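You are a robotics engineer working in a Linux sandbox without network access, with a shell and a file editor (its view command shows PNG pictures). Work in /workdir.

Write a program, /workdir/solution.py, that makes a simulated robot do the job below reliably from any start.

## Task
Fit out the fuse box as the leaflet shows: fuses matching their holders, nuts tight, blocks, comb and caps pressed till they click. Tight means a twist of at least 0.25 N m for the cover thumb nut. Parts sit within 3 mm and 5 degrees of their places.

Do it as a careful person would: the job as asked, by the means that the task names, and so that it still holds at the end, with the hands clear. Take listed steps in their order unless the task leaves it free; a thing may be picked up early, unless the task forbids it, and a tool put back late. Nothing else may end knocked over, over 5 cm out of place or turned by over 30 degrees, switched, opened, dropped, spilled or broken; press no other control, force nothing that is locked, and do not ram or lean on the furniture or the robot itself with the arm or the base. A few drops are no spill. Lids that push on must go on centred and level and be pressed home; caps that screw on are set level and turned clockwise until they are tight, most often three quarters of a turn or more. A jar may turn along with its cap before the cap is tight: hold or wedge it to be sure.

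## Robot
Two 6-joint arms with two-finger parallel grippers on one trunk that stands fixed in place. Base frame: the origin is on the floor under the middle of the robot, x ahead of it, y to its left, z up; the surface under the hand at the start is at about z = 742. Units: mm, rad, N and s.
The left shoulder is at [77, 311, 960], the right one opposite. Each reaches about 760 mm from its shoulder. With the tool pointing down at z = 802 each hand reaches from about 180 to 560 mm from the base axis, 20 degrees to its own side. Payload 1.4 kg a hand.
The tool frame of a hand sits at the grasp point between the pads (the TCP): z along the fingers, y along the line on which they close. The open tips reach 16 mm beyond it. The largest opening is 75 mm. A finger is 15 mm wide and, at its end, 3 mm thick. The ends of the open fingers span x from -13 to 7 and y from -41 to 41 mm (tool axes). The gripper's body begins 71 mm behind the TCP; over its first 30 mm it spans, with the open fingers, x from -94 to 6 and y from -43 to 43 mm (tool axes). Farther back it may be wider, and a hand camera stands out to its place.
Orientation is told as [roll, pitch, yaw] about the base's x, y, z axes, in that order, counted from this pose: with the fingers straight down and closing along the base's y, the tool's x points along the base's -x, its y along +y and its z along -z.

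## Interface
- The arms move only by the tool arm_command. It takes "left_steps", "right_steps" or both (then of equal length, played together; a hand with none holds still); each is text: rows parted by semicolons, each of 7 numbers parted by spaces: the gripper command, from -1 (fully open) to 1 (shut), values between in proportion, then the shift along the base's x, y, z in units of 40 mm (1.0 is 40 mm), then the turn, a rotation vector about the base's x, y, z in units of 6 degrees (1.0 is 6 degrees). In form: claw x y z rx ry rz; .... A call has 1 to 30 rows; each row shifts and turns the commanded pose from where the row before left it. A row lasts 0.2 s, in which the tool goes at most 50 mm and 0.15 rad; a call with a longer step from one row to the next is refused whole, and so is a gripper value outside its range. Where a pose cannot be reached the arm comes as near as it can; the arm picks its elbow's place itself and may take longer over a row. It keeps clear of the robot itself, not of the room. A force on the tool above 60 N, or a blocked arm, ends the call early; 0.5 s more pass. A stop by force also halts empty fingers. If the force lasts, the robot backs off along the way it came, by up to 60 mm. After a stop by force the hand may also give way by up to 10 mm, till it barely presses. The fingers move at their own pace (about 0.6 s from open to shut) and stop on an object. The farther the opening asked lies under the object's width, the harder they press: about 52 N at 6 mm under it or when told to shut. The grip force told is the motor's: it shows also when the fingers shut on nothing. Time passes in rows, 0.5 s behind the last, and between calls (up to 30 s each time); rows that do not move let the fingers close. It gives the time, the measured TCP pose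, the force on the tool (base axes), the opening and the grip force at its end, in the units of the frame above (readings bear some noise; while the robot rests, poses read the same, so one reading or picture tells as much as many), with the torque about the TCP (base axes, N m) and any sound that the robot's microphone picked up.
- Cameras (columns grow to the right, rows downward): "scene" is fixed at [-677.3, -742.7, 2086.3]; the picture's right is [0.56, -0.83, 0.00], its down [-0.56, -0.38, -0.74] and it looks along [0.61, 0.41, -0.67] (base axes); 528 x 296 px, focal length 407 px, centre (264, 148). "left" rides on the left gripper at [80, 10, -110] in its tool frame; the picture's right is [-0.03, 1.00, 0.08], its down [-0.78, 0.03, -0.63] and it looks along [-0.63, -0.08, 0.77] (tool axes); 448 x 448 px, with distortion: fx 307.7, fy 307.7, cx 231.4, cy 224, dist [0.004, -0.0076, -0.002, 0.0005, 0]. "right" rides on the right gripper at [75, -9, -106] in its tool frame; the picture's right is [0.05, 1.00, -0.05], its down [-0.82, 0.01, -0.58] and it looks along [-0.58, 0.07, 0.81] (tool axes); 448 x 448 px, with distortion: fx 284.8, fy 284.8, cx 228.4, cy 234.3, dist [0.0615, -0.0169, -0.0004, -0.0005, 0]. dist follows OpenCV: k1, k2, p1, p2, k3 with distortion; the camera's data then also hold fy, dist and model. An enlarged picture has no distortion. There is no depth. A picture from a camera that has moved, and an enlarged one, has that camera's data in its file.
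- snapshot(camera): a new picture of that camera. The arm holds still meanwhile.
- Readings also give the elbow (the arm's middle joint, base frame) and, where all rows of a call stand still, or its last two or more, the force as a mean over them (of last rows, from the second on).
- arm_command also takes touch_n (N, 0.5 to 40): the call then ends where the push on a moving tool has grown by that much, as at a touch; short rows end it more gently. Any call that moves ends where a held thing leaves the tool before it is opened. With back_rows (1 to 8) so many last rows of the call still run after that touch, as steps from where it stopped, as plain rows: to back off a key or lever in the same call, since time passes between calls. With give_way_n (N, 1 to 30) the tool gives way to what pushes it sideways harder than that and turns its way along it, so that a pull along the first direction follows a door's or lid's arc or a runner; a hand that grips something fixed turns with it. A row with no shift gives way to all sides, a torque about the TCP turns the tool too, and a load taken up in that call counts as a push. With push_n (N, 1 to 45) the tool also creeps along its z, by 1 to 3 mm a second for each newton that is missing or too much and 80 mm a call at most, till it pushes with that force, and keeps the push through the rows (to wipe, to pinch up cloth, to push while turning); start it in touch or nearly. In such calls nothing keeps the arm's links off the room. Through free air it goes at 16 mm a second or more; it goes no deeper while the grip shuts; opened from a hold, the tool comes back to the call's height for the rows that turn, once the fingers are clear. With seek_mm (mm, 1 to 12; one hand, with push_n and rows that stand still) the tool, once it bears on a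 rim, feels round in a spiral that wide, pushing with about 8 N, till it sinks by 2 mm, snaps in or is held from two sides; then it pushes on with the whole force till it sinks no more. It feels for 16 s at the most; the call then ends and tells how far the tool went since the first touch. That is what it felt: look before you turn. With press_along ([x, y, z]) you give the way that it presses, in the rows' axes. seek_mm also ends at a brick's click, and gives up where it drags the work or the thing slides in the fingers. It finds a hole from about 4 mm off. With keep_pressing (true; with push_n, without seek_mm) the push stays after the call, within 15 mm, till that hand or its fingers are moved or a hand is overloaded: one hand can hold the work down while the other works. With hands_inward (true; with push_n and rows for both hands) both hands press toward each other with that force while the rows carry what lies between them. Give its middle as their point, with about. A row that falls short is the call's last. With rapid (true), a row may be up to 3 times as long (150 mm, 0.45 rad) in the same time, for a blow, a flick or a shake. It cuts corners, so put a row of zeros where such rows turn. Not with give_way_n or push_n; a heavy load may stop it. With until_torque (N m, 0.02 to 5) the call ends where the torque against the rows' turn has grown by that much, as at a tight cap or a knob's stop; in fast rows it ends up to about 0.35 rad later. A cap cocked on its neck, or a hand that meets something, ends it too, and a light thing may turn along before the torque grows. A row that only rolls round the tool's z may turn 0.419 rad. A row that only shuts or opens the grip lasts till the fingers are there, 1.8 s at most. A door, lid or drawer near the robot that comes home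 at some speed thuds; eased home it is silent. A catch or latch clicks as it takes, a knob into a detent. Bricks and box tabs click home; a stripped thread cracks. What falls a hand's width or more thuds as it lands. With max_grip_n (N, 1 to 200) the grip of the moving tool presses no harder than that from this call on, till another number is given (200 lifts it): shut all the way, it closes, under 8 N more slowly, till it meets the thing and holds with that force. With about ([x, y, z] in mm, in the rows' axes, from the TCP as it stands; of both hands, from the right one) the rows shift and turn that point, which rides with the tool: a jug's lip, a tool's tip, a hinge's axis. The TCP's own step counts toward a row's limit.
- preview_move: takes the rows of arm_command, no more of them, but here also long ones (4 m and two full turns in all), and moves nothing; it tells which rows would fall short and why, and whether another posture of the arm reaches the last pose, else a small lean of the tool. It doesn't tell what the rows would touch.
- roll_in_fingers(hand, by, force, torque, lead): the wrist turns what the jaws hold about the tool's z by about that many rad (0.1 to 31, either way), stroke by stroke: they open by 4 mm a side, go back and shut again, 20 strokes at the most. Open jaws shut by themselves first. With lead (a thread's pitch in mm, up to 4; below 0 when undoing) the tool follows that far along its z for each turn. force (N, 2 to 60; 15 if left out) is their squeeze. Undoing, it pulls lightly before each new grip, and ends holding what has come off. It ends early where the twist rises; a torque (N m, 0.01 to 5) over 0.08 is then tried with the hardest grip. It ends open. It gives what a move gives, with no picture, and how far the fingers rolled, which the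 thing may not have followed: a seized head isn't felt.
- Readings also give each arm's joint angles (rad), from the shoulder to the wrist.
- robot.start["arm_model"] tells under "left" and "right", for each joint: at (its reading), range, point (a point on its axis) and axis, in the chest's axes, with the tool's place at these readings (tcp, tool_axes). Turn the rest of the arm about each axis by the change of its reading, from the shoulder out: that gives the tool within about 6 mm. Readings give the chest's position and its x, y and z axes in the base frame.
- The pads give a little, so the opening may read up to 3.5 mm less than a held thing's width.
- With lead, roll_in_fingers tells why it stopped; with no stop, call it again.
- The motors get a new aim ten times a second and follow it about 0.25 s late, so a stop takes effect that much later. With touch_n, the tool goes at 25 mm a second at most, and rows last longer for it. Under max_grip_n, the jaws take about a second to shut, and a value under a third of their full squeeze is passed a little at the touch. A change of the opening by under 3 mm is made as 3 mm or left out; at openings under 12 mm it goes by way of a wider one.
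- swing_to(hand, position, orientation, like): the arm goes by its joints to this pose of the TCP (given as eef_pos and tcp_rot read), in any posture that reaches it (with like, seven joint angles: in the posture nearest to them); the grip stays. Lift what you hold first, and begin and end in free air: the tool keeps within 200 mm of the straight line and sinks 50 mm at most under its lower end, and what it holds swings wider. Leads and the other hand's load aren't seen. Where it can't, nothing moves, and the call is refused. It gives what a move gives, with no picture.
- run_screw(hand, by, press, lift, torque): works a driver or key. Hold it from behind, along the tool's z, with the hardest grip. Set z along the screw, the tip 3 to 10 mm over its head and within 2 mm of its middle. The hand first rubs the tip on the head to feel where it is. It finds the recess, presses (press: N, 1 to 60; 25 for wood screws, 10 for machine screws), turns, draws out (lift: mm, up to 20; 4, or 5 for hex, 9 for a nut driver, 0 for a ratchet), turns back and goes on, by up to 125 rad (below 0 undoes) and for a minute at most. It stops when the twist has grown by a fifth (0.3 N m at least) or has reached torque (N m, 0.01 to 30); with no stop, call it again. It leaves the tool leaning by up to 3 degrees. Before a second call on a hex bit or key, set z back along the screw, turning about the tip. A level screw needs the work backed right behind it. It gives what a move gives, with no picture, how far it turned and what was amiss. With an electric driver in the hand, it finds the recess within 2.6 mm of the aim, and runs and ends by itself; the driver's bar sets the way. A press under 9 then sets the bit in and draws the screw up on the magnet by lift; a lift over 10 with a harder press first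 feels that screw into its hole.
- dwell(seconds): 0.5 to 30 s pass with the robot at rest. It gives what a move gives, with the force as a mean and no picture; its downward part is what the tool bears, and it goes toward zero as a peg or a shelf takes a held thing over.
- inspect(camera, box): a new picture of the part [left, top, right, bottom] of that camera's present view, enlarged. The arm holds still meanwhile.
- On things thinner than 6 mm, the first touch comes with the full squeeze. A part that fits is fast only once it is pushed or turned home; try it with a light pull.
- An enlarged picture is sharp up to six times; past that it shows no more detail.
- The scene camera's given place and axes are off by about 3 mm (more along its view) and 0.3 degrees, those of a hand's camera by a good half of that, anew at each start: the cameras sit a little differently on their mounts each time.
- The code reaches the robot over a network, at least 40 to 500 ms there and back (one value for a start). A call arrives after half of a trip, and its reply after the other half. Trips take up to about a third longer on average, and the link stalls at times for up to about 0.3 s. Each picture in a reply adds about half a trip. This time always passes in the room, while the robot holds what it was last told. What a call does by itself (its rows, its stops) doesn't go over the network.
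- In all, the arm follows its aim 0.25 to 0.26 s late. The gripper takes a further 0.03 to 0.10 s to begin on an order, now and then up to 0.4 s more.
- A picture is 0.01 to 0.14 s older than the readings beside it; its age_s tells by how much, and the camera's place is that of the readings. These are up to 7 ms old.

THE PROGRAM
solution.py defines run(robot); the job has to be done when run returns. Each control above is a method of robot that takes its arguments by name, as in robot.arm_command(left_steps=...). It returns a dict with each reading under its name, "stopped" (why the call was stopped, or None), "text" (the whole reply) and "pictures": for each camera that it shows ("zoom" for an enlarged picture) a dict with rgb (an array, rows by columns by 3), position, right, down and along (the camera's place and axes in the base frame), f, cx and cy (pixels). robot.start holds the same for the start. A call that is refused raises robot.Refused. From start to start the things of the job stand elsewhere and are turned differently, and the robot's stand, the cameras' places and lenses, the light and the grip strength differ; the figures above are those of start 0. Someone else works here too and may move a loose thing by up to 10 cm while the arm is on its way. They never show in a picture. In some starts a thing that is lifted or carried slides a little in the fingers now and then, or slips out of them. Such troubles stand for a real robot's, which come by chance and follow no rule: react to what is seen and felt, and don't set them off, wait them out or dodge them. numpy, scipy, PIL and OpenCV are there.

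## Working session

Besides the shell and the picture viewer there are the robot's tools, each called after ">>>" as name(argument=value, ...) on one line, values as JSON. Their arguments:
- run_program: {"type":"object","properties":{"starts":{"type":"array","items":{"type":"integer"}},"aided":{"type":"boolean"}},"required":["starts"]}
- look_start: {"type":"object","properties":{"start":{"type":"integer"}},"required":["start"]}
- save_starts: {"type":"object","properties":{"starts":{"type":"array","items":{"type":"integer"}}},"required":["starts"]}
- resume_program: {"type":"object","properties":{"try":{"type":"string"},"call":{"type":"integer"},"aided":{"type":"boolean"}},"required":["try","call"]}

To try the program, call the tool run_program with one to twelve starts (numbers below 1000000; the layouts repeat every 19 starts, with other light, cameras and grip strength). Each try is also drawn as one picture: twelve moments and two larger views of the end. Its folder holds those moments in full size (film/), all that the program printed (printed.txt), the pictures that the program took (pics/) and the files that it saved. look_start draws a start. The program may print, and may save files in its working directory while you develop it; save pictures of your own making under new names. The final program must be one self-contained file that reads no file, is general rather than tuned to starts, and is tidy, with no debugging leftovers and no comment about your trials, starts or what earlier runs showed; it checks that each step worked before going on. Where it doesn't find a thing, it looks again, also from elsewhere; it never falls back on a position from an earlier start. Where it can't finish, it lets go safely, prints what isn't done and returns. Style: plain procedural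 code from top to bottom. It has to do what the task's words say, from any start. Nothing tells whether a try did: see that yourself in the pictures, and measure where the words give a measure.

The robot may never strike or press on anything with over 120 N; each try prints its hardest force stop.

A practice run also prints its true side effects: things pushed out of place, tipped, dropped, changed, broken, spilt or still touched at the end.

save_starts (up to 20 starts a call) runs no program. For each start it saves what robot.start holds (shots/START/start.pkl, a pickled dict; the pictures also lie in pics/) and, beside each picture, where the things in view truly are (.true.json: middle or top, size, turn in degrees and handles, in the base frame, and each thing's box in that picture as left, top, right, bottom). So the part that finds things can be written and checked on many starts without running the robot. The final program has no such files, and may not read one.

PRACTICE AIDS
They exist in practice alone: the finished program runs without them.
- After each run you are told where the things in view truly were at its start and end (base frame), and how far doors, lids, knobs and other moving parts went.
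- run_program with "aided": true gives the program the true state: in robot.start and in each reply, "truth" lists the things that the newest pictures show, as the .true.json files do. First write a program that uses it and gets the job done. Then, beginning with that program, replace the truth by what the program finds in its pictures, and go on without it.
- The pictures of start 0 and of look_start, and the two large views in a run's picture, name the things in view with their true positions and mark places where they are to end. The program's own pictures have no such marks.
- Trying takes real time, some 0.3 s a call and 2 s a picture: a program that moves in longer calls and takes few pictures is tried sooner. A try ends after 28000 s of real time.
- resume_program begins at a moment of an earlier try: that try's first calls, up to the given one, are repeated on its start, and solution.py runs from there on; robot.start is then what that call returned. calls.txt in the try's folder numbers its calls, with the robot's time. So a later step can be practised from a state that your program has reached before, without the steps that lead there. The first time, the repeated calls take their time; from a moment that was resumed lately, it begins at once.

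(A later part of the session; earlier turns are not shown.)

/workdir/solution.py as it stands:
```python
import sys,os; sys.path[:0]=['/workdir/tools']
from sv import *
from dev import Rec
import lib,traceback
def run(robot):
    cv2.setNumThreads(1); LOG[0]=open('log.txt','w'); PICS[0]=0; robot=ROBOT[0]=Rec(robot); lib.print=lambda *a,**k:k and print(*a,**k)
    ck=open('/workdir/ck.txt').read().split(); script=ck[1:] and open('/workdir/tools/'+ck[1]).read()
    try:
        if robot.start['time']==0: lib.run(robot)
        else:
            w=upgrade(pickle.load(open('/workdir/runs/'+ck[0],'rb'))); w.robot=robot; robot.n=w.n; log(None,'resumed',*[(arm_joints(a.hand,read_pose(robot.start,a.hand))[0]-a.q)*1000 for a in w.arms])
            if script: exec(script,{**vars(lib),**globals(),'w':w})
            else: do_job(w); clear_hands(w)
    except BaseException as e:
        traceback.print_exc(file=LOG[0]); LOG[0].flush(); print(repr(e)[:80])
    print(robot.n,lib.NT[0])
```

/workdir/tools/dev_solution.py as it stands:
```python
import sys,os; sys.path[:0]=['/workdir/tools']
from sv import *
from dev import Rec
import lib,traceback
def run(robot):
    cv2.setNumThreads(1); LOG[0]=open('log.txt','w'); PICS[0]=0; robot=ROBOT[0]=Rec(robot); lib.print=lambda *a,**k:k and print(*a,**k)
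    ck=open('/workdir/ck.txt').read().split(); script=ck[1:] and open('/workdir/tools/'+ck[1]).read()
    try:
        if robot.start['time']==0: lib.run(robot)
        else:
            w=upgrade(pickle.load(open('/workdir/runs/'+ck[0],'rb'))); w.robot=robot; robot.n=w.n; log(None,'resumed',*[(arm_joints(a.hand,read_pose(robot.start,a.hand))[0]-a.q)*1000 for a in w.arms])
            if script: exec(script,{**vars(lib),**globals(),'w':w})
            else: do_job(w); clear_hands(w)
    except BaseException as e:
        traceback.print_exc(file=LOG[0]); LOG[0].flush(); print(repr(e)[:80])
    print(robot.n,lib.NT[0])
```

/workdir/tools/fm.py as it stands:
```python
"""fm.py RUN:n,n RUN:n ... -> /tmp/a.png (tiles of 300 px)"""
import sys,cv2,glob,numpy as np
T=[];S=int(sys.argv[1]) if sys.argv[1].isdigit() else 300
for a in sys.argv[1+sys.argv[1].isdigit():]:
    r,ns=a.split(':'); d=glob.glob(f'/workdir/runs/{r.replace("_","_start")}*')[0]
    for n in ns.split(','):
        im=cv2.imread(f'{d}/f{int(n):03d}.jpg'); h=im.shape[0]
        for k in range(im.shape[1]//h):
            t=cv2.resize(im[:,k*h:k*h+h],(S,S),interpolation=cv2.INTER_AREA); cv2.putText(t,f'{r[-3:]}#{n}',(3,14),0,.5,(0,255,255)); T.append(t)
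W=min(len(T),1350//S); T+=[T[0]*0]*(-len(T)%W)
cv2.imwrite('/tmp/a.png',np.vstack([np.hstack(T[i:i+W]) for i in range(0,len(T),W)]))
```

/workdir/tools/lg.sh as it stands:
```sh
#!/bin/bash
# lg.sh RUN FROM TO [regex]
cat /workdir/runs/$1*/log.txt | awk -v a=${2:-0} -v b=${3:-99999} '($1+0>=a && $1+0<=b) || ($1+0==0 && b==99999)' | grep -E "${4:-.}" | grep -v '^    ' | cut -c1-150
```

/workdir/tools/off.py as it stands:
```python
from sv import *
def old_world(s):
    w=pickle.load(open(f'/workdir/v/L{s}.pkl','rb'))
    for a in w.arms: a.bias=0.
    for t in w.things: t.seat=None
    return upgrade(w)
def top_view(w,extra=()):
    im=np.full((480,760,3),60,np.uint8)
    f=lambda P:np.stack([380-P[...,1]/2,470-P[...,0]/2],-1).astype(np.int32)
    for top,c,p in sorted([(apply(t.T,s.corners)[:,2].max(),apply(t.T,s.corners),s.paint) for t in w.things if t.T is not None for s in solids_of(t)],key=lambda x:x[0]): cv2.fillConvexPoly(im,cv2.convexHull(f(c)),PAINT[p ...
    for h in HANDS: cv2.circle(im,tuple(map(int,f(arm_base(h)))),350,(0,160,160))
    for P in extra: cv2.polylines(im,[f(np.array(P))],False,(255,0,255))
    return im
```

```bash
cd /workdir && (timeout 560 python3 tools/dry.py $(cat v/cks3.txt) 2>&1 | tail -22 | cut -c1-200); cp -r src src_047; cat ck.txt; cmp solution.py tools/dev_solution.py
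```

```text
228 [545. -49.] 31 DRAGbox[545. -49.][-99.   6.]10z29 comL46s!60 com:(5.1) DRAGbox[450. -43.][99. -6.]25z7
229 [534.  79.] 29 DRAGbox[534.  79.][-88.   0.]5z30 comL38s com:(6.0) nut:e87/35 DRAGbox[450.  79.][88. -0.]25z8
230 [512. 121.] 22 DRAGbox[512. 121.][-66.  -4.]5z28 com:e75/40 com:(7.7) DRAGbox[450. 117.][66.  4.]25z7
231 [598. 126.] 31 DRAGbox[598. 126.][-152.  -18.]15z29 DRAGyhol[665. 607.][-66. -22.]50z16 covR15!68 capR54s!74 com:(4.9) capR50!68 DRAGbox[450. 108.][152.  18.]25z7
232 [580. -37.] 26 DRAGbox[580. -37.][-134.   25.]20z27 DRAGyhol[765. 249.][-26.   0.]55z19 yhol:e85/20 com:e86/10 com:(5.7) nut:e87/20 rfusR59!69 DRAGbox[450. -12.][134. -25.]25z7
233 [601.  21.] 33 DRAGbox[601.  21.][-155.    4.]25z28 bfusL61!58 DRAGcom[783. 378.][-64.  85.]60z12 DRAGcom[723. 458.][-46.   0.]45z5 comL25s com:(5.4) nut:e87/25 DRAGbox[450.  24.][155.  -4.]25z7
234 [552.  41.] 32 DRAGbox[552.  41.][-106.  -10.]15z28 nutR52s yhol:e89/10 com:(5.3) yfus:e86/5 cap:e88/5 DRAGbox[450.  31.][106.  10.]25z7
236 [533.  -6.] 31 DRAGbox[533.  -6.][-87.  28.]15z26 isoL47s rfusL50!58 yhol:e88/10 com:(5.6) nut:e82/25 DRAGbox[450.  20.][ 87. -28.]25z7
240 [534. -19.] 28 DRAGbox[534. -19.][-88.  -4.]10z29 capR54s!73 capR50!48 rhol:e86/10 com:e89/20 com:(5.6) DRAGbox[450. -23.][88.  4.]25z7
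282 [507. 101.] 27 DRAGbox[507. 101.][-61. -14.]5z27 com:e72/40 com:(8.2) cov:e89/15 DRAGbox[450.  88.][61. 14.]25z7
245 [ 571. -102.] 32 DRAGbox[ 571. -102.][-125.   29.]10z26 DRAGghol[760. 429.][-106.  -42.]65z26 DRAGcom[761. 200.][-45.  23.]50z9 rhol:e88/30 ghol:e78/30 ghol:(3.0) com:(5.4) gfus:e75/15 DRAGbox[450
256 [583.  22.] 33 DRAGbox[583.  22.][-137.   -1.]20z29 DRAGnut[741. -78.][-85. -43.]60z19 comL46s!54 com:(5.6) cap:e78/5 cap:(2.7) DRAGbox[450.  21.][137.   1.]25z7
273 [496. -46.] 27 DRAGbox[496. -46.][-49.  23.]5z26 comL51s bhol:e89/10 rhol:e89/15 yhol:e84/20 com:(5.7) DRAGbox[450. -25.][ 49. -23.]5z7
276 [498. -43.] 24 DRAGbox[498. -43.][-52.  -2.]5z26 comL42s com:(5.0) rfus:e87/15 DRAGbox[450. -45.][52.  2.]25z7
277 [513. -12.] 29 DRAGbox[513. -12.][-67.  -6.]10z26 comL15s yholL52s com:(4.9) DRAGbox[450. -17.][67.  6.]25z7
279 [510.  63.] 28 DRAGbox[510.  63.][-64.   2.]5z27 comL46s yhol:e89/5 com:e87/30 com:(6.0) cap:e87/0 DRAGbox[450.  65.][64. -2.]25z7
280 [512. -36.] 26 DRAGbox[512. -36.][-66.   4.]5z28 comL47s bhol:e89/10 rhol:e89/15 com:(5.3) gfus:e86/10 DRAGbox[450. -33.][66. -4.]25z7
281 [524.  27.] 26 DRAGbox[524.  27.][-78.   7.]10z28 comR42s bfusL50!56 ghol:e89/5 yhol:e88/10 com:(4.9) DRAGbox[450.  33.][78. -7.]25z7
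246 [553. -97.] 27 DRAGbox[553. -97.][-107.    2.]10z27 iso:e88/15 rhol:e80/25 com:(4.8) DRAGbox[450. -94.][107.  -2.]30z7
-
```

>>> run_program(starts=[328,347,366,332,351,326,327,336], aided=true)

```text
start 328: the program ran to its end; ended at 3072 s after 2098 calls; force stops 0; side effects: none; picture: runs/047_start328/film.png
truly, at the start (base frame, mm): blue cartridge fuse middle [733.0, 16.0, 757.0], turned -9.0 degrees; red cartridge fuse middle [492.0, 129.0, 757.0], turned -172.0 degrees; green cartridge fuse middle [456.0, 78.0, 757.0], turned -96.0 degrees; yellow cartridge fuse middle [394.0, 99.0, 757.0], turned 77.0 degrees; fuse box cover middle [668.0, -246.0, 761.0], turned -89.0 degrees; blue fuse holder middle [413.0, -9.0, 749.0], turned 0.0 degrees; fuse cap middle [393.0, -211.0, 749.0], turned -148.0 degrees; red fuse holder middle [552.0, 258.0, 765.0], turned -40.0 degrees; fuse cap middle [579.0, -382.0, 749.0], turned 7.0 degrees; green fuse holder middle [575.0, 362.0, 749.0], turned 9.0 degrees; fuse cap middle [527.0, -289.0, 749.0], turned 71.0 degrees; yellow fuse holder middle [382.0, 236.0, 749.0], turned 22.0 degrees; fuse cap middle [416.0, -132.0, 749.0], turned 152.0 degrees; isolator block middle [441.0, 401.0, 756.0], turned 136.0 degrees; busbar comb middle [785.0, 381.0, 744.0], turned 86.0 degrees; cover thumb nut middle [714.0, -407.0, 745.0], turned -53.0 degrees
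truly, at the end (base frame, mm): blue cartridge fuse middle [511.0, 44.0, 811.0], turned 146.0 degrees; red cartridge fuse middle [512.0, 24.0, 811.0], turned 180.0 degrees; green cartridge fuse middle [513.0, 2.0, 811.0], turned -128.0 degrees; yellow cartridge fuse middle [515.0, -20.0, 811.0], turned -94.0 degrees; fuse box cover middle [513.0, 29.0, 805.0], turned -87.0 degrees; blue fuse holder middle [511.0, 45.0, 789.0], turned -88.0 degrees; fuse cap middle [512.0, 23.0, 827.0], turned 47.0 degrees; red fuse holder middle [512.0, 23.0, 789.0], turned -88.0 degrees; fuse cap middle [513.0, 1.0, 827.0], turned -166.0 degrees; green fuse holder middle [513.0, 1.0, 789.0], turned -88.0 degrees; fuse cap middle [514.0, -20.0, 827.0], turned -90.0 degrees; yellow fuse holder middle [514.0, -20.0, 789.0], turned -88.0 degrees; fuse cap middle [511.0, 45.0, 827.0], turned 138.0 degrees; isolator block middle [510.0, 73.0, 794.0], turned -88.0 degrees; busbar comb middle [548.0, 28.0, 797.0], turned -88.0 degrees; cover thumb nut middle [515.0, -54.0, 821.0], turned -113.0 degrees
2098 10

start 347: the program ran to its end; ended at 984 s after 486 calls; force stops 0; side effects: none; picture: runs/047_start347/film.png
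truly, at the start (base frame, mm): blue cartridge fuse middle [733.0, 16.0, 757.0], turned -9.0 degrees; red cartridge fuse middle [492.0, 129.0, 757.0], turned -172.0 degrees; green cartridge fuse middle [456.0, 78.0, 757.0], turned -96.0 degrees; yellow cartridge fuse middle [394.0, 99.0, 757.0], turned 77.0 degrees; fuse box cover middle [668.0, -246.0, 761.0], turned -89.0 degrees; blue fuse holder middle [413.0, -9.0, 749.0], turned 0.0 degrees; fuse cap middle [393.0, -211.0, 749.0], turned -148.0 degrees; red fuse holder middle [552.0, 258.0, 765.0], turned -40.0 degrees; green fuse holder middle [575.0, 362.0, 749.0], turned 9.0 degrees; fuse cap middle [527.0, -289.0, 749.0], turned 71.0 degrees; yellow fuse holder middle [382.0, 236.0, 749.0], turned 22.0 degrees; fuse cap middle [416.0, -132.0, 749.0], turned 152.0 degrees; isolator block middle [441.0, 401.0, 756.0], turned 136.0 degrees; busbar comb middle [785.0, 381.0, 744.0], turned 86.0 degrees; cover thumb nut middle [514.0, -166.0, 745.0], turned 64.0 degrees; fuse box base middle [601.0, 22.0, 783.0], turned -92.0 degrees
truly, at the end (base frame, mm): blue cartridge fuse middle [761.0, 0.0, 744.0], turned 27.0 degrees; red cartridge fuse middle [328.0, 441.0, 757.0], turned -130.0 degrees; green cartridge fuse middle [299.0, 352.0, 757.0], turned -136.0 degrees; yellow cartridge fuse middle [357.0, 381.0, 757.0], turned 133.0 degrees; fuse box cover middle [668.0, -246.0, 761.0], turned -89.0 degrees; blue fuse holder middle [356.0, -379.0, 749.0], turned -20.0 degrees; red fuse holder middle [552.0, 258.0, 765.0], turned -40.0 degrees; green fuse holder middle [575.0, 362.0, 749.0], turned 9.0 degrees; yellow fuse holder middle [382.0, 236.0, 749.0], turned 22.0 degrees; fuse cap middle [416.0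, -132.0, 749.0], turned 152.0 degrees; isolator block middle [441.0, 401.0, 756.0], turned 136.0 degrees; busbar comb middle [785.0, 381.0, 744.0], turned 86.0 degrees; cover thumb nut middle [514.0, -166.0, 745.0], turned 64.0 degrees
486 10

start 366: the program ran to its end; ended at 3568 s after 2312 calls; force stops 0; side effects: none; picture: runs/047_start366/film.png
truly, at the start (base frame, mm): red cartridge fuse middle [492.0, 129.0, 757.0], turned -172.0 degrees; green cartridge fuse middle [456.0, 78.0, 757.0], turned -96.0 degrees; fuse box cover middle [668.0, -246.0, 761.0], turned -89.0 degrees; blue fuse holder middle [413.0, -9.0, 749.0], turned 0.0 degrees; fuse cap middle [393.0, -211.0, 749.0], turned -148.0 degrees; red fuse holder middle [552.0, 258.0, 765.0], turned -40.0 degrees; fuse cap middle [579.0, -382.0, 749.0], turned 7.0 degrees; green fuse holder middle [575.0, 362.0, 749.0], turned 9.0 degrees; yellow fuse holder middle [382.0, 236.0, 749.0], turned 22.0 degrees; fuse cap middle [416.0, -132.0, 749.0], turned 152.0 degrees; isolator block middle [441.0, 401.0, 756.0], turned 136.0 degrees; busbar comb middle [785.0, 381.0, 744.0], turned 86.0 degrees; cover thumb nut middle [714.0, -407.0, 745.0], turned -53.0 degrees; cover thumb nut middle [514.0, -166.0, 745.0], turned 64.0 degrees; fuse box base middle [601.0, 22.0, 783.0], turned -92.0 degrees
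truly, at the end (base frame, mm): red cartridge fuse middle [588.0, 27.0, 811.0], turned 170.0 degrees; fuse box cover middle [588.0, 34.0, 805.0], turned -85.0 degrees; blue fuse holder middle [587.0, 49.0, 789.0], turned -85.0 degrees; fuse cap middle [588.0, 28.0, 827.0], turned 51.0 degrees; red fuse holder middle [588.0, 28.0, 789.0], turned -85.0 degrees; fuse cap middle [590.0, 6.0, 827.0], turned -163.0 degrees; green fuse holder middle [590.0, 6.0, 789.0], turned -85.0 degrees; fuse cap middle [592.0, -15.0, 827.0], turned -73.0 degrees; yellow fuse holder middle [592.0, -16.0, 789.0], turned -85.0 degrees; fuse cap middle [587.0, 49.0, 827.0], turned 125.0 degrees; isolator block middle [584.0, 78.0, 794.0], turned -85.0 degrees; busbar comb middle [624.0, 34.0, 797.0], turned -85.0 degrees; cover thumb nut middle [595.0, -49.0, 821.0], turned 59.0 degrees; cover thumb nut middle [580.0, 118.0, 821.0], turned -129.0 degrees
2312 3

start 332: the program ran to its end; ended at 1004 s after 507 calls; force stops 0; side effects: none; picture: runs/047_start332/film.png
truly, at the start (base frame, mm): blue cartridge fuse middle [446.0, 204.0, 757.0], turned -54.0 degrees; red cartridge fuse middle [718.0, 393.0, 757.0], turned -163.0 degrees; yellow cartridge fuse middle [572.0, 265.0, 757.0], turned 43.0 degrees; fuse box cover middle [596.0, -255.0, 761.0], turned -102.0 degrees; blue fuse holder middle [386.0, 376.0, 748.0], turned -2.0 degrees; fuse cap middle [414.0, -99.0, 748.0], turned 169.0 degrees; red fuse holder middle [401.0, -8.0, 748.0], turned -14.0 degrees; fuse cap middle [580.0, -397.0, 748.0], turned 165.0 degrees; green fuse holder middle [484.0, 237.0, 748.0], turned 26.0 degrees; fuse cap middle [629.0, -475.0, 748.0], turned -167.0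 degrees; yellow fuse holder middle [535.0, 548.0, 748.0], turned 73.0 degrees; fuse cap middle [529.0, -447.0, 748.0], turned -32.0 degrees; isolator block middle [370.0, 159.0, 756.0], turned 15.0 degrees; busbar comb middle [772.0, 295.0, 742.0], turned -37.0 degrees; cover thumb nut middle [740.0, -73.0, 744.0], turned 41.0 degrees; cover thumb nut middle [386.0, -162.0, 744.0], turned 145.0 degrees
truly, at the end (base frame, mm): blue cartridge fuse middle [446.0, 204.0, 757.0], turned -54.0 degrees; red cartridge fuse middle [718.0, 393.0, 757.0], turned -163.0 degrees; green cartridge fuse middle [465.0, 340.0, 757.0], turned -19.0 degrees; fuse box cover middle [596.0, -257.0, 761.0], turned -102.0 degrees; blue fuse holder middle [386.0, 376.0, 748.0], turned -2.0 degrees; fuse cap middle [301.0, -449.0, 748.0], turned 179.0 degrees; red fuse holder middle [361.0, -380.0, 748.0], turned 46.0 degrees; fuse cap middle [580.0, -397.0, 748.0], turned 165.0 degrees; green fuse holder middle [484.0, 237.0, 748.0], turned 26.0 degrees; fuse cap middle [629.0, -475.0, 748.0], turned -167.0 degrees; yellow fuse holder middle [535.0, 548.0, 748.0], turned 73.0 degrees; fuse cap middle [529.0, -447.0, 748.0], turned -32.0 degrees; isolator block middle [278.0, 488.0, 756.0], turned -5.0 degrees; busbar comb middle [730.0, 239.0, 755.0], turned -10.0 degrees; cover thumb nut middle [427.0, -309.0, 744.0], turned 14.0 degrees; cover thumb nut middle [386.0, -162.0, 744.0], turned 145.0 degrees
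507 10

start 351: the program ran to its end; ended at 1071 s after 592 calls; force stops 0; side effects: none; picture: runs/047_start351/film.png
truly, at the start (base frame, mm): blue cartridge fuse middle [446.0, 204.0, 757.0], turned -54.0 degrees; red cartridge fuse middle [718.0, 394.0, 757.0], turned -163.0 degrees; fuse box cover middle [597.0, -255.0, 761.0], turned -102.0 degrees; blue fuse holder middle [386.0, 376.0, 748.0], turned -2.0 degrees; fuse cap middle [415.0, -99.0, 748.0], turned 169.0 degrees; red fuse holder middle [401.0, -8.0, 748.0], turned -14.0 degrees; fuse cap middle [580.0, -397.0, 748.0], turned 165.0 degrees; green fuse holder middle [484.0, 238.0, 748.0], turned 26.0 degrees; fuse cap middle [629.0, -475.0, 748.0], turned -167.0 degrees; yellow fuse holder middle [534.0, 549.0, 748.0], turned 73.0 degrees; fuse cap middle [529.0, -446.0, 748.0], turned -32.0 degrees; isolator block middle [370.0, 160.0, 756.0], turned 15.0 degrees; busbar comb middle [772.0, 296.0, 742.0], turned -37.0 degrees; cover thumb nut middle [740.0, -73.0, 744.0], turned 41.0 degrees; cover thumb nut middle [386.0, -162.0, 744.0], turned 145.0 degrees
truly, at the end (base frame, mm): blue cartridge fuse middle [446.0, 204.0, 757.0], turned -54.0 degrees; red cartridge fuse middle [718.0, 394.0, 757.0], turned -163.0 degrees; yellow cartridge fuse middle [572.0, 266.0, 757.0], turned 43.0 degrees; fuse box cover middle [597.0, -255.0, 761.0], turned -102.0 degrees; blue fuse holder middle [386.0, 376.0, 748.0], turned -2.0 degrees; fuse cap middle [361.0, -379.0, 748.0], turned 123.0 degrees; red fuse holder middle [304.0, 511.0, 748.0], turned 86.0 degrees; fuse cap middle [580.0, -397.0, 748.0], turned 165.0 degrees; green fuse holder middle [484.0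, 238.0, 748.0], turned 26.0 degrees; fuse cap middle [629.0, -475.0, 748.0], turned -167.0 degrees; yellow fuse holder middle [534.0, 549.0, 748.0], turned 73.0 degrees; fuse cap middle [529.0, -446.0, 748.0], turned -32.0 degrees; isolator block middle [265.0, 381.0, 756.0], turned 55.0 degrees; busbar comb middle [743.0, 276.0, 742.0], turned -32.0 degrees; cover thumb nut middle [386.0, -162.0, 744.0], turned 145.0 degrees
592 10

start 326: the program ran to its end; ended at 2501 s after 1741 calls; force stops 1, the hardest at 60 N; side effects: none; picture: runs/047_start326/film.png
truly, at the start (base frame, mm): blue cartridge fuse middle [473.0, 571.0, 755.0], turned -37.0 degrees; green cartridge fuse middle [426.0, 454.0, 755.0], turned 8.0 degrees; yellow cartridge fuse middle [412.0, 397.0, 755.0], turned -107.0 degrees; fuse box cover middle [609.0, -160.0, 759.0], turned -84.0 degrees; blue fuse holder middle [340.0, 527.0, 747.0], turned -3.0 degrees; fuse cap middle [717.0, -72.0, 746.0], turned -124.0 degrees; red fuse holder middle [420.0, 306.0, 747.0], turned 2.0 degrees; fuse cap middle [741.0, -273.0, 746.0], turned -118.0 degrees; green fuse holder middle [436.0, 81.0, 747.0], turned 138.0 degrees; yellow fuse holder middle [670.0, 605.0, 747.0], turned -149.0 degrees; fuse cap middle [439.0, -301.0, 746.0], turned 118.0 degrees; isolator block middle [520.0, 297.0, 768.0], turned -98.0 degrees; busbar comb middle [506.0, 408.0, 741.0], turned 143.0 degrees; cover thumb nut middle [586.0, -303.0, 743.0], turned -44.0 degrees; cover thumb nut middle [479.0, -46.0, 743.0], turned -47.0 degrees; fuse rack middle [664.0, 423.0, 746.0], turned -85.0 degrees
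truly, at the end (base frame, mm): blue cartridge fuse middle [586.0, 136.0, 811.0], turned -92.0 degrees; green cartridge fuse middle [590.0, 91.0, 811.0], turned -77.0 degrees; yellow cartridge fuse middle [594.0, 70.0, 811.0], turned 175.0 degrees; fuse box cover middle [588.0, 121.0, 805.0], turned -84.0 degrees; blue fuse holder middle [586.0, 136.0, 789.0], turned -84.0 degrees; fuse cap middle [590.0, 91.0, 827.0], turned -50.0 degrees; red fuse holder middle [588.0, 114.0, 788.0], turned -84.0 degrees; fuse cap middle [588.0, 114.0, 827.0], turned 74.0 degrees; green fuse holder middle [590.0, 91.0, 788.0], turned -84.0 degrees; fuse cap middle [586.0, 136.0, 828.0], turned 121.0 degrees; yellow fuse holder middle [593.0, 69.0, 788.0], turned -84.0 degrees; fuse cap middle [593.0, 69.0, 827.0], turned 153.0 degrees; isolator block middle [583.0, 166.0, 793.0], turned -84.0 degrees; busbar comb middle [626.0, 121.0, 796.0], turned -84.0 degrees; cover thumb nut middle [597.0, 34.0, 821.0], turned 170.0 degrees; cover thumb nut middle [578.0, 208.0, 821.0], turned -17.0 degrees
1741 1

start 327: the program ran to its end; ended at 2422 s after 1601 calls; force stops 0; side effects: none; picture: runs/047_start327/film.png
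truly, at the start (base frame, mm): blue cartridge fuse middle [466.0, 159.0, 754.0], turned -42.0 degrees; red cartridge fuse middle [722.0, -9.0, 754.0], turned 8.0 degrees; green cartridge fuse middle [601.0, 433.0, 754.0], turned 56.0 degrees; yellow cartridge fuse middle [556.0, 411.0, 754.0], turned -49.0 degrees; fuse box cover middle [580.0, -353.0, 758.0], turned -88.0 degrees; blue fuse holder middle [475.0, 246.0, 746.0], turned -176.0 degrees; fuse cap middle [430.0, -451.0, 746.0], turned -124.0 degrees; red fuse holder middle [446.0, 520.0, 746.0], turned 100.0 degrees; fuse cap middle [477.0, -222.0, 746.0], turned -153.0 degrees; green fuse holder middle [304.0, 306.0, 746.0], turned -128.0 degrees; fuse cap middle [325.0, -197.0, 746.0], turned -29.0 degrees; yellow fuse holder middle [767.0, 249.0, 746.0], turned 162.0 degrees; fuse cap middle [607.0, -219.0, 746.0], turned 101.0 degrees; isolator block middle [382.0, -51.0, 753.0], turned -7.0 degrees; cover thumb nut middle [328.0, -255.0, 743.0], turned 123.0 degrees; cover thumb nut middle [515.0, -520.0, 743.0], turned 50.0 degrees
truly, at the end (base frame, mm): blue cartridge fuse middle [577.0, -25.0, 807.0], turned -31.0 degrees; green cartridge fuse middle [569.0, -66.0, 807.0], turned 18.0 degrees; yellow cartridge fuse middle [565.0, -86.0, 807.0], turned -115.0 degrees; fuse box cover middle [575.0, -38.0, 801.0], turned -101.0 degrees; blue fuse holder middle [577.0, -24.0, 786.0], turned -101.0 degrees; fuse cap middle [569.0, -65.0, 822.0], turned 91.0 degrees; red fuse holder middle [573.0, -45.0, 786.0], turned -101.0 degrees; fuse cap middle [573.0, -45.0, 822.0], turned -91.0 degrees; green fuse holder middle [569.0, -65.0, 786.0], turned -101.0 degrees; fuse cap middle [577.0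, -24.0, 822.0], turned -117.0 degrees; yellow fuse holder middle [565.0, -86.0, 785.0], turned -101.0 degrees; fuse cap middle [565.0, -86.0, 822.0], turned 178.0 degrees; isolator block middle [582.0, 3.0, 790.0], turned -101.0 degrees; cover thumb nut middle [590.0, 42.0, 816.0], turned -140.0 degrees; cover thumb nut middle [559.0, -118.0, 816.0], turned -104.0 degrees
1601 0

start 336: the program ran to its end; ended at 2962 s after 1785 calls; force stops 0; side effects: none; picture: runs/047_start336/film.png
truly, at the start (base frame, mm): red cartridge fuse middle [377.0, 275.0, 763.0], turned 75.0 degrees; green cartridge fuse middle [328.0, 349.0, 763.0], turned -23.0 degrees; yellow cartridge fuse middle [362.0, 176.0, 763.0], turned -34.0 degrees; fuse box cover middle [637.0, -204.0, 766.0], turned -75.0 degrees; blue fuse holder middle [613.0, 550.0, 755.0], turned -141.0 degrees; fuse cap middle [465.0, -183.0, 754.0], turned 9.0 degrees; fuse cap middle [446.0, -298.0, 754.0], turned -152.0 degrees; green fuse holder middle [309.0, 118.0, 755.0], turned 10.0 degrees; fuse cap middle [433.0, -391.0, 754.0], turned -142.0 degrees; yellow fuse holder middle [403.0, 360.0, 771.0], turned -101.0 degrees; fuse cap middle [548.0, -342.0, 754.0], turned 6.0 degrees; isolator block middle [483.0, 234.0, 775.0], turned -90.0 degrees; busbar comb middle [757.0, 339.0, 749.0], turned 47.0 degrees; cover thumb nut middle [374.0, 8.0, 751.0], turned 156.0 degrees; cover thumb nut middle [407.0, -129.0, 751.0], turned -105.0 degrees; fuse box base middle [511.0, 65.0, 788.0], turned -92.0 degrees
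truly, at the end (base frame, mm): red cartridge fuse middle [506.0, 61.0, 816.0], turned -120.0 degrees; green cartridge fuse middle [505.0, 40.0, 816.0], turned -157.0 degrees; yellow cartridge fuse middle [505.0, 18.0, 816.0], turned -135.0 degrees; fuse box cover middle [506.0, 68.0, 810.0], turned -91.0 degrees; blue fuse holder middle [506.0, 82.0, 795.0], turned -91.0 degrees; fuse cap middle [506.0, 82.0, 832.0], turned 10.0 degrees; red fuse holder middle [506.0, 61.0, 794.0], turned -91.0 degrees; fuse cap middle [505.0, 18.0, 832.0], turned 45.0 degrees; green fuse holder middle [506.0, 39.0, 794.0], turned -91.0 degrees; fuse cap middle [506.0, 61.0, 832.0], turned -104.0 degrees; yellow fuse holder middle [505.0, 18.0, 794.0], turned -91.0 degrees; fuse cap middle [506.0, 39.0, 832.0], turned 101.0 degrees; isolator block middle [507.0, 110.0, 799.0], turned -91.0 degrees; cover thumb nut middle [504.0, -16.0, 826.0], turned 133.0 degrees; cover thumb nut middle [508.0, 150.0, 826.0], turned -136.0 degrees
1785 0
```

```bash
cd /workdir; for s in 328 347 366 332 351 326; do echo == $s; grep -E "TROU|(bfuse|comb) (LEG|DRAG|closed|again|in hand)" runs/047_start$s/log.txt | awk '{k=$0; sub(/^[0-9]+ /,"",k); if(c[k]++<1) print}' | head -22 | cut -c1-190; done
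```

```text
== 328
362 bfuse LEG left 11.2 table 60.0 9.8 [726 22.1] 
370 bfuse again .50 .67 [-1.6 0.3 -0.5] #40
376 bfuse closed 8.4 9.8 [-0.1 -0.9 0.0 -6.9 0.6 -1.1] 
378 bfuse in hand .67 [-1.8 -1.2 1.5 1.3 -0.6 -1.3] #41
383 bfuse in hand .72 [-0.5 -0.4 0.3 -0.2 -0.3 0.1] #42
392 comb LEG left inf table 56.4 25 [774 385] 
392 comb DRAG [-80 120 0.0] left [0.8 -0.4 -0.5] [12.8 -19.3 8.5] 
420 comb LEG left 10.0 table 51.1 9 [700 509] 
428 comb again .78 .69 [0.9 0.2 -1.6] #46
432 comb closed 4.9 9 [0.7 -0.7 -0.7 -5.1 -5.4 -0.8] 
434 comb in hand .25 [-37 -0.7 2.1 0.0 -8.0 5.0] #47
439 comb in hand .35 [-36 -4.8 1.1 -0.7 -7.7 2.2] #48
1040 comb LEG left 5.7 hand 35.0 5.8 [416 557] 
1051 comb closed 4.9 5.8 [0.1 0.1 -0.1 -0.5 0.2 0.8] 
1053 comb in hand .69 [-0.5 0.9 0.7 -0.1 -0.3 -0.7] #143
1055 comb in hand .65 [-0.1 0.4 0.2 0.1 -0.1 -0.0] #144
1066 comb closed 9.0 9.4 [-0.1 -0.2 0.2 0.1 0.1 0.9] 
1070 comb in hand .74 [0.5 2.6 -0.6 1.2 0.5 -4.1] #146
1574 bfuse LEG left .15 seat .00 9.8 [288 423] 
1584 bfuse closed 9.0 9.8 [0.0 0.1 0.3 1.9 0.1 0.6] 
1586 bfuse in hand .70 [0.2 -0.2 0.0 -0.3 0.1 -0.3] #184
1994  TROUBLE not found: box @ slide_box find_box 
== 347
367 bfuse LEG left 12.0 table 58.2 21 [733 16.0] 
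373 bfuse again .54 .63 [-1.8 1.8 -2.3] #42
380 bfuse closed .00 21 [-0.4 -0.7 0.3 -6.0 3.2 -2.1] 
380  TROUBLE the fingers closed to 0.0 mm, not on the blue fuse @ make_room deliver pick_up close_on 
391 bfuse LEG left 11.6 table 60.0 9.8 [732 19.0] 
403 bfuse LEG left inf table 62.0 21 [754 9.4] 
403 bfuse DRAG [-80 -60 0.0] left [0.7 -0.6 -0.3] [15.1 11.3 13.4] 
425 bfuse LEG left inf table 62.0 13 [761 -2.9] 
425  TROUBLE no hand reaches the blue fuse @ make_room deliver free_up draw_nearer 
481  TROUBLE no hand reaches the blue fuse @ do_job persist make_room deliver free_up draw_nearer 
== 366
342 bfuse LEG left 10.1 table 60.0 9.8 [728 23.0] 
350 bfuse again .50 .62 [0.1 -0.4 0.7] #41
358 bfuse closed 8.9 9.8 [0.0 0.2 0.1 -1.3 0.0 -0.7] 
360 bfuse in hand .61 [-0.1 0.8 -0.4 5.1 0.4 1.0] #42
363 bfuse in hand .61 [-0.1 -0.2 0.2 -0.6 -0.1 -0.3] #43
372 comb LEG left inf table 56.4 25 [775 386] 
372 comb DRAG [-80 120 0.0] left [0.8 -0.2 -0.6] [12.9 -19.3 6.8] 
399 comb LEG left 9.7 table 51.1 9 [698 508] 
406 comb again .80 .69 [0.4 -0.5 -0.3] #47
409 comb closed .00 9 [1.0 -0.8 -0.6 -5.1 -5.1 -0.1] 
409  TROUBLE the fingers closed to 0.0 mm, not on the comb @ make_room deliver pick_up close_on 
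420 comb LEG left inf table 56.8 25 [699 511] 
420 comb DRAG [-20.0 -20.0 0.0] left [0.7 0.0 -0.7] [27.5 27.5 -0.1] 
439 comb LEG left 8.8 table 40.0 5.8 [672 497] 
444 comb again .57 .76 [-0.7 -0.2 0.4] #51
452 comb closed 4.9 5.8 [0.0 0.1 -0.2 -0.8 0.3 -1.5] 
454 comb in hand .68 [-0.6 0.0 0.9 -0.1 -0.2 0.6] #52
457 comb in hand .71 [-1.2 0.2 0.5 -0.3 -0.4 0.7] #53
1000  TROUBLE the green holder could not be brought to its seat @ fit_part deliver 
1116  TROUBLE stopped in row 3 (left hand): the held thing left the tool; the commanded pose is now the measured one @ fit_part deliver pick_up withdraw steer play 
1303 comb LEG left 6.2 hand 35.0 5.8 [279 532] 
1311 comb closed 4.9 5.8 [-0.1 -0.2 -0.1 0.6 -0.1 0.5] 
== 332
364 comb LEG left 12.0 table 46.0 8 [771 294] 
380 comb again .61 .41 [-0.7 -0.7 -0.5] #42
384 comb closed .00 8 [-0.4 -0.8 0.0 -5.8 3.0 -1.4] 
384  TROUBLE the fingers closed to 0.0 mm, not on the comb @ make_room deliver pick_up close_on 
395 comb LEG left 13.8 table 46.0 8 [774 295] 
403 comb again .53 .51 [-2.3 -2.0 -2.8] #45
407 comb closed .00 8 [-0.5 -0.8 0.1 -3.2 2.2 0.5] 
418 comb LEG left inf table 56.4 27 [776 297] 
418 comb DRAG [-20.0 0.0 0.0] left [0.8 -0.2 -0.6] [19.6 0.0 6.0] 
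433 comb LEG left 9.2 table 46.0 8 [756 292] 
439 comb again .86 .18 [2.3 -4.7 0.8] #49
443 comb closed 5.5 8 [-0.6 -0.2 0.1 -2.6 3.3 -0.7] 
445 comb in hand .66 [21.5 0.6 3.2 0.7 5.2 0.5] #50
447  TROUBLE stopped in row 5 (left hand): the held thing left the tool; the commanded pose is now the measured one @ make_room deliver put_aside put_down come_over travel play 
460 comb LEG left inf table 46.9 27 [739 236] 
460  TROUBLE no hand reaches the comb @ make_room deliver free_up draw_nearer 
502  TROUBLE no hand reaches the comb @ do_job persist make_room deliver free_up draw_nearer 
== 351
373 comb LEG left 14.4 table 46.0 8 [775 293] 
382 comb again .59 .03 [-2.9 -3.6 -1.2] #41
386 comb closed .00 8 [0.0 0.2 0.1 1.3 -1.2 0.6] 
386  TROUBLE the fingers closed to 0.0 mm, not on the comb @ make_room deliver pick_up close_on 
397 comb LEG left 14.5 table 46.0 8 [774 291] 
408 comb again .65 .02 [-2.3 -3.2 -1.0] #44
412 comb closed .00 8 [-0.2 -0.2 0.1 0.5 -0.0 1.3] 
423 comb LEG left 12.7 table 46.0 8 [772 290] 
429 comb again .60 .05 [3.7 1.9 2.0] #47
434 comb closed .00 8 [0.2 0.1 -0.0 -0.2 -0.3 -0.3] 
445 comb LEG left 14.2 table 46.0 8 [774 290] 
456 comb again .65 .09 [3.0 4.4 0.2] #50
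460 comb closed .00 8 [-0.0 0.7 0.1 4.7 -1.0 2.2] 
471 comb LEG left 14.7 table 46.0 8 [771 289] 
485 comb again .61 .03 [-2.4 -2.8 -1.4] #53
491 comb closed .00 8 [0.1 0.5 0.1 3.5 0.1 0.4] 
502 comb LEG left 16.0 table 46.0 8 [772 285] 
505 comb LEG left 12.0 table 46.0 8 [771 282] 
508 comb LEG left 17.1 table 46.0 8 [772 280] 
523 comb again .63 .06 [-1.4 -2.2 -0.8] #58
529 comb closed .00 8 [-0.2 -0.3 -0.1 -1.1 0.4 0.4] 
540 comb LEG left 16.6 table 46.0 8 [771 279] 
== 326
611  TROUBLE stopped in row 5 (left hand): the force on the tool passed its limit at 60 N (the readings are from after the stop); the commanded pose is now the measured one @ fit_part delive
780 comb LEG left 8.5 table 10.0 6.1 [507 404] 
786 comb again 1.2 .78 [-0.5 0.5 -2.9] #100
788 comb closed 5.1 6.1 [-0.2 0.2 -0.0 -1.0 1.1 -0.2] 
790 comb in hand .86 [0.7 2.0 0.4 0.8 0.4 -0.2] #101
794 comb in hand .89 [0.3 0.5 -0.1 -0.5 -0.1 1.5] #102
804 comb LEG right 4.9 hand 30.0 6.1 [280 -70] 
821 comb closed 5.1 6.1 [-0.1 -0.0 0.2 1.0 -0.6 0.4] 
823 comb in hand .64 [0.1 3.0 -1.1 0.2 1.0 0.9] #105
825 comb in hand .67 [-1.2 -2.1 1.2 -0.2 -0.4 -0.1] #106
839 comb closed 9.3 9.9 [0.1 0.1 -0.0 -0.1 -0.0 0.0] 
843 comb in hand .61 [-0.2 1.3 0.3 -0.3 -0.2 -1.2] #108
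1227 bfuse LEG left .13 seat .00 10.3 [475 567] 
1234 bfuse again 1.1 .64 [-1.1 1.4 0.8] #136
1236 bfuse closed 9.6 10.3 [0.6 -0.1 -0.0 -0.7 -1.6 4.5] 
1238 bfuse in hand .71 [0.1 -0.2 -0.0 -0.0 -0.1 -0.1] #137
```

```bash
cd /workdir && tools/lg.sh 047_start328 1945 2010 | cut -c1-150; echo; tools/lg.sh 047_start366 690 1060 'ghold (LEG|closed|ends|exam)|TROU' | head -40;  tools/lg.sh 047_start326 595 625
```

```text
1951 cap measure .72 .51 [0.1 0.6 1.3 1.7] [-0.6 0.4 -1.0 0.4] .95 [-0.1 0.6 -0.0 -0.3 -0.2 -0.5] #227
1951 cap off [-0.1 0.7 -0.2 -0.5 0.3 15.2] (4, 1.5) T? 
1957 cap peck [0.0 0.0 0.0] (5, 1.5) T? 
1958  step [0.8 -0.9 10.3] 12.7 
1959  step [-0.7 -0.2 9.2] 8.5 
1960  step [0.6 0.3 4.6] 4.2 
1961  step [-1.0 -0.6 1.5] .00 
1961 cap lowered [-1.0 -0.6 1.5] [4.1 1.1 0.7] 
1963  press 10 [1.1 -0.2 -3.3] [1.0 0.6 9.6] 17.1 
1964  >> heard: snap 
1964  press 18 [1.7 -1.5 -6.0] [-1.2 -0.4 15.3] 17.1 
1967 cap DONE T? 
1967 box SLIDE 132.9 ('left', array([ 0.42,  0.02, -0.91])) 
1977  dragged [-1.6 1.7 0.2] [0.3 -0.3 -0.0] [0.2 -0.7 1.2] 
1978  dragged [10.4 -0.7 2.0] [0.3 -0.1 -0.4] [0.4 -1.0 0.2] 
1979  dragged [10.4 0.4 1.5] [2.7 -0.0 -0.8] [-5.3 1.3 3.1] 
1980  dragged [11.3 0.4 1.9] [4.9 0.1 -1.1] [-5.3 -0.7 3.2] 
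1981  dragged [12.3 0.9 2.3] [7.1 0.1 -1.6] [-8.6 1.9 2.4] 
1982  dragged [13.4 1.1 2.1] [9.3 0.0 -2.0] [-14.2 1.3 6.0] 
1983  dragged [14.3 1.4 2.1] [11.6 -0.0 -2.4] [-13.9 -1.9 6.3] 
1984  dragged [14.8 1.7 2.5] [13.8 -0.2 -2.9] [-17.3 3.1 6.7] 
1985  dragged [16.1 2.0 3.1] [16.0 -0.4 -3.6] [-15.4 -2.0 5.3] 
1986  dragged [66 -3.7 15.0] [8.3 0.6 -4.0] [-11.7 0.9 4.2] 
1990 box found .28 [5.0 -2.2 -80 0.2] #228
1992 box found .17 [-16.2 -7.3 -97 -0.1] #229
1994 box found .37 [-4.5 1.7 -80 -0.1] #230
1994  TROUBLE not found: box @ slide_box find_box 
2001 box found .24 [0.8 0.0 -74 0.3] #231
2003 box found .16 [-16.5 1.4 -92 -0.1] #232
2005 box found .39 [-4.1 1.0 -82 0.3] #233
2005  TROUBLE not found: box @ find_box 

693 ghold examine .93 [450 359 749] [0.1 0.6 -0.2] .90 flat #89
695 ghold examine .90 [450 360 749] [-0.4 -1.2 -0.5] .83 flat #90
695 ghold LEG left 2.7 table .00 43.2 [449 359] 
698 ghold examine .93 [449 359 749] [-0.1 1.9 -0.8] .90 flat #91
705 ghold closed 42.9 43.2 [-0.2 -0.0 -0.0 0.4 0.2 1.4] 
718 ghold examine .92 [450 360 749] [0.5 -0.3 0.0] .86 flat #94
720 ghold examine .83 [450 359 749] [0.4 -0.2 -0.2] .72 flat #95
720 ghold LEG left 2.8 table .00 29.3 [451 359] 
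722 ghold examine .90 [451 359 749] [-1.2 2.8 -0.6] .81 flat #96
729 ghold closed 28.9 29.3 [-0.0 0.0 0.1 0.2 0.5 1.8] 
742 ghold examine .87 [451 360 749] [0.3 2.7 -0.6] .76 flat #99
744 ghold examine .85 [451 362 749] [-1.4 -1.9 -0.2] .80 flat #100
744 ghold LEG left 2.8 table 5.0 29.3 [450 361] 
747 ghold examine .89 [450 361 749] [0.9 -0.4 0.2] .79 flat #101
752 ghold closed 28.9 29.3 [-0.0 0.2 0.1 0.4 -0.4 -0.3] 
767 ghold examine .93 [451 360 749] [0.5 -0.9 -0.0] .86 flat #104
769 ghold examine .88 [452 359 749] [0.6 -0.0 -0.1] .79 flat #105
769 ghold LEG left 2.8 table 20.0 43.2 [452 359] 
771 ghold examine .93 [452 359 749] [-0.4 1.7 -0.7] .86 flat #106
777 ghold closed 42.9 43.2 [0.1 0.2 -0.1 0.5 -0.1 1.0] 
790 ghold examine .94 [451 360 749] [0.2 -0.4 -0.3] .85 flat #109
792 ghold examine .88 [451 360 749] [-1.0 -0.6 -0.2] .79 flat #110
792 ghold LEG left 2.9 table 15.0 29.3 [450 359] 
794 ghold examine .86 [450 359 749] [0.4 1.6 -0.0] .77 flat #111
799 ghold closed 28.9 29.3 [-0.0 0.1 0.0 -0.4 0.3 -0.4] 
812 ghold examine .88 [450 360 749] [-0.0 0.7 -0.5] .80 flat #114
814 ghold examine .88 [450 361 749] [-0.3 -1.4 -0.3] .80 flat #115
814 ghold LEG left 3.0 table 20.0 29.3 [450 359] 
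816 ghold examine .92 [450 359 749] [0.1 2.3 -0.4] .88 flat #116
822 ghold closed 29.2 29.3 [0.1 -0.0 0.0 -0.4 -1.0 0.5] 
834 ghold examine .93 [448 358 749] [0.4 0.6 -0.2] .89 flat #119
836 ghold examine .87 [448 359 749] [1.6 -0.4 -0.8] .79 flat #120
836 ghold LEG left 3.0 table 20.0 29.3 [450 358] 
838 ghold examine .91 [450 358 749] [-0.6 -0.3 0.0] .84 flat #121
843 ghold closed 28.9 29.3 [-0.1 0.1 -0.0 -0.6 -0.2 -1.3] 
856 ghold examine .92 [452 360 749] [0.8 -0.5 -0.4] .85 flat #124
858 ghold examine .83 [452 359 749] [-1.8 0.7 -0.4] .78 flat #125
858 ghold LEG left 3.1 table 40.0 43.2 [451 360] 
860 ghold examine .94 [451 360 749] [1.7 -2.5 -0.6] .76 flat #126
869 ghold closed 42.9 43.2 [0.1 0.0 -0.1 0.2 0.1 1.0] 
599 rhold measure .77 .76 [-0.1 -1.5 -1.3 0.4] [0.0 -0.2 -0.3 -0.9] .69 [0.0 0.9 -0.0 -0.9 0.0 -0.1] #75
599 rhold off [-0.1 0.6 0.1 -0.3 0.0 21.7] (4, 0.6) T[-0.2 0.2 20.9]1 
599 rhold peck [0.0 0.0 0.0] (0, 0.3) T[-0.2 0.1 20.6]1 
600  step [-0.6 0.0 15.6] 17.4 
601  step [-0.4 -0.1 13.0] 13.0 
602  step [-0.5 0.0 9.4] 8.7 
603  step [0.5 -0.8 6.6] 4.3 
604  step [-0.7 0.2 5.9] .00 
605 rhold lowered [-0.3 -0.1 4.6] [-2.5 1.2 4.0] 
607  press 10 [0.6 -0.5 -1.5] [-2.8 1.1 7.8] 44.8 
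608  press 18 [1.2 -0.8 -3.2] [0.4 -1.0 16.0] 44.8 
609  press 26 [1.4 -1.3 -4.9] [-0.3 -0.4 23.4] 44.8 
610  >> heard: snap stopped in row 5 (left hand): the force on the tool passed its limit at 60 N (the readings are from after the stop); the commanded
611  TROUBLE stopped in row 5 (left hand): the force on the tool passed its limit at 60 N (the readings are from after the stop); the commanded pose i
618  RESYNC left [-0.8 0.1 -0.2 -3.3 -4.7 -6.5] 
622 box found .74 [-0.1 -0.1 -0.4 -0.2] #76
623 rhold DONE T? 
623 ghold LEG left 4.3 table .00 45.2 [306 386] 
```

```bash
cd /workdir && python3 tools/fm.py 448 047_328:228,229,230 >/dev/null; tools/lg.sh 047_start366 600 695 'ghold (LEG|closed|ends)|TROU|DONE'; tools/lg.sh 047_start366 975 1100 'ghold (LEG|closed|ends)|TROU|DONE'; for s in 046_start3{04,08,10,11,12,14,17,18,19,20} 047_start3{66,26,27,36}; do echo $s $(tail -30 runs/$s/log.txt | grep 'box found' | cut -d' ' -f4); done
```

```text
603 bhold DONE T[0.8 0.7 -0.8]0 
647 rhold DONE T[0.1 -0.3 -0.8]0 
647 ghold LEG left 2.3 table 20.0 43.2 [566 366] 
657 ghold closed 42.9 43.2 [0.2 -0.2 0.1 -1.0 -0.9 -0.2] 
671 ghold LEG left 2.2 table .00 43.2 [448 358] 
679 ghold closed 42.9 43.2 [0.0 0.4 -0.0 1.1 -0.1 3.0] 
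695 ghold LEG left 2.7 table .00 43.2 [449 359] 
976 ghold LEG left 3.3 table 20.0 43.2 [448 360] 
984 ghold closed 42.9 43.2 [0.1 -0.0 -0.0 0.0 -0.2 0.1] 
1000  TROUBLE the green holder could not be brought to its seat @ fit_part deliver 
1007 ghold LEG left 3.4 table 20.0 29.3 [450 360] 
1019 ghold closed 28.9 29.3 [-0.1 -0.1 0.1 0.0 0.3 0.9] 
1034 ghold LEG left 3.5 table 20.0 29.3 [451 362] 
1043 ghold closed 28.9 29.3 [-0.0 -0.2 -0.0 -0.2 0.2 2.4] 
1058 ghold LEG left 3.4 table 15.0 29.3 [452 361] 
1066 ghold closed 29.2 29.3 [0.4 0.2 -0.2 0.1 -0.9 0.1] 
1081 ghold LEG left 3.5 table 35.0 29.3 [449 360] 
1088 ghold closed 28.9 29.3 [-0.1 0.0 0.1 0.3 0.1 0.3] 
046_start304 .20 .30 .76 .65
046_start308 .27 .69 .77 .67 .61
046_start310 .64
046_start311 .65
046_start312 .57
046_start314 .58
046_start317 .63
046_start318 .67
046_start319 .58
046_start320 .64
047_start366 .25 .16 .79 .63 .61
047_start326 .61
047_start327 .36 .64 .63
047_start336 .61
```

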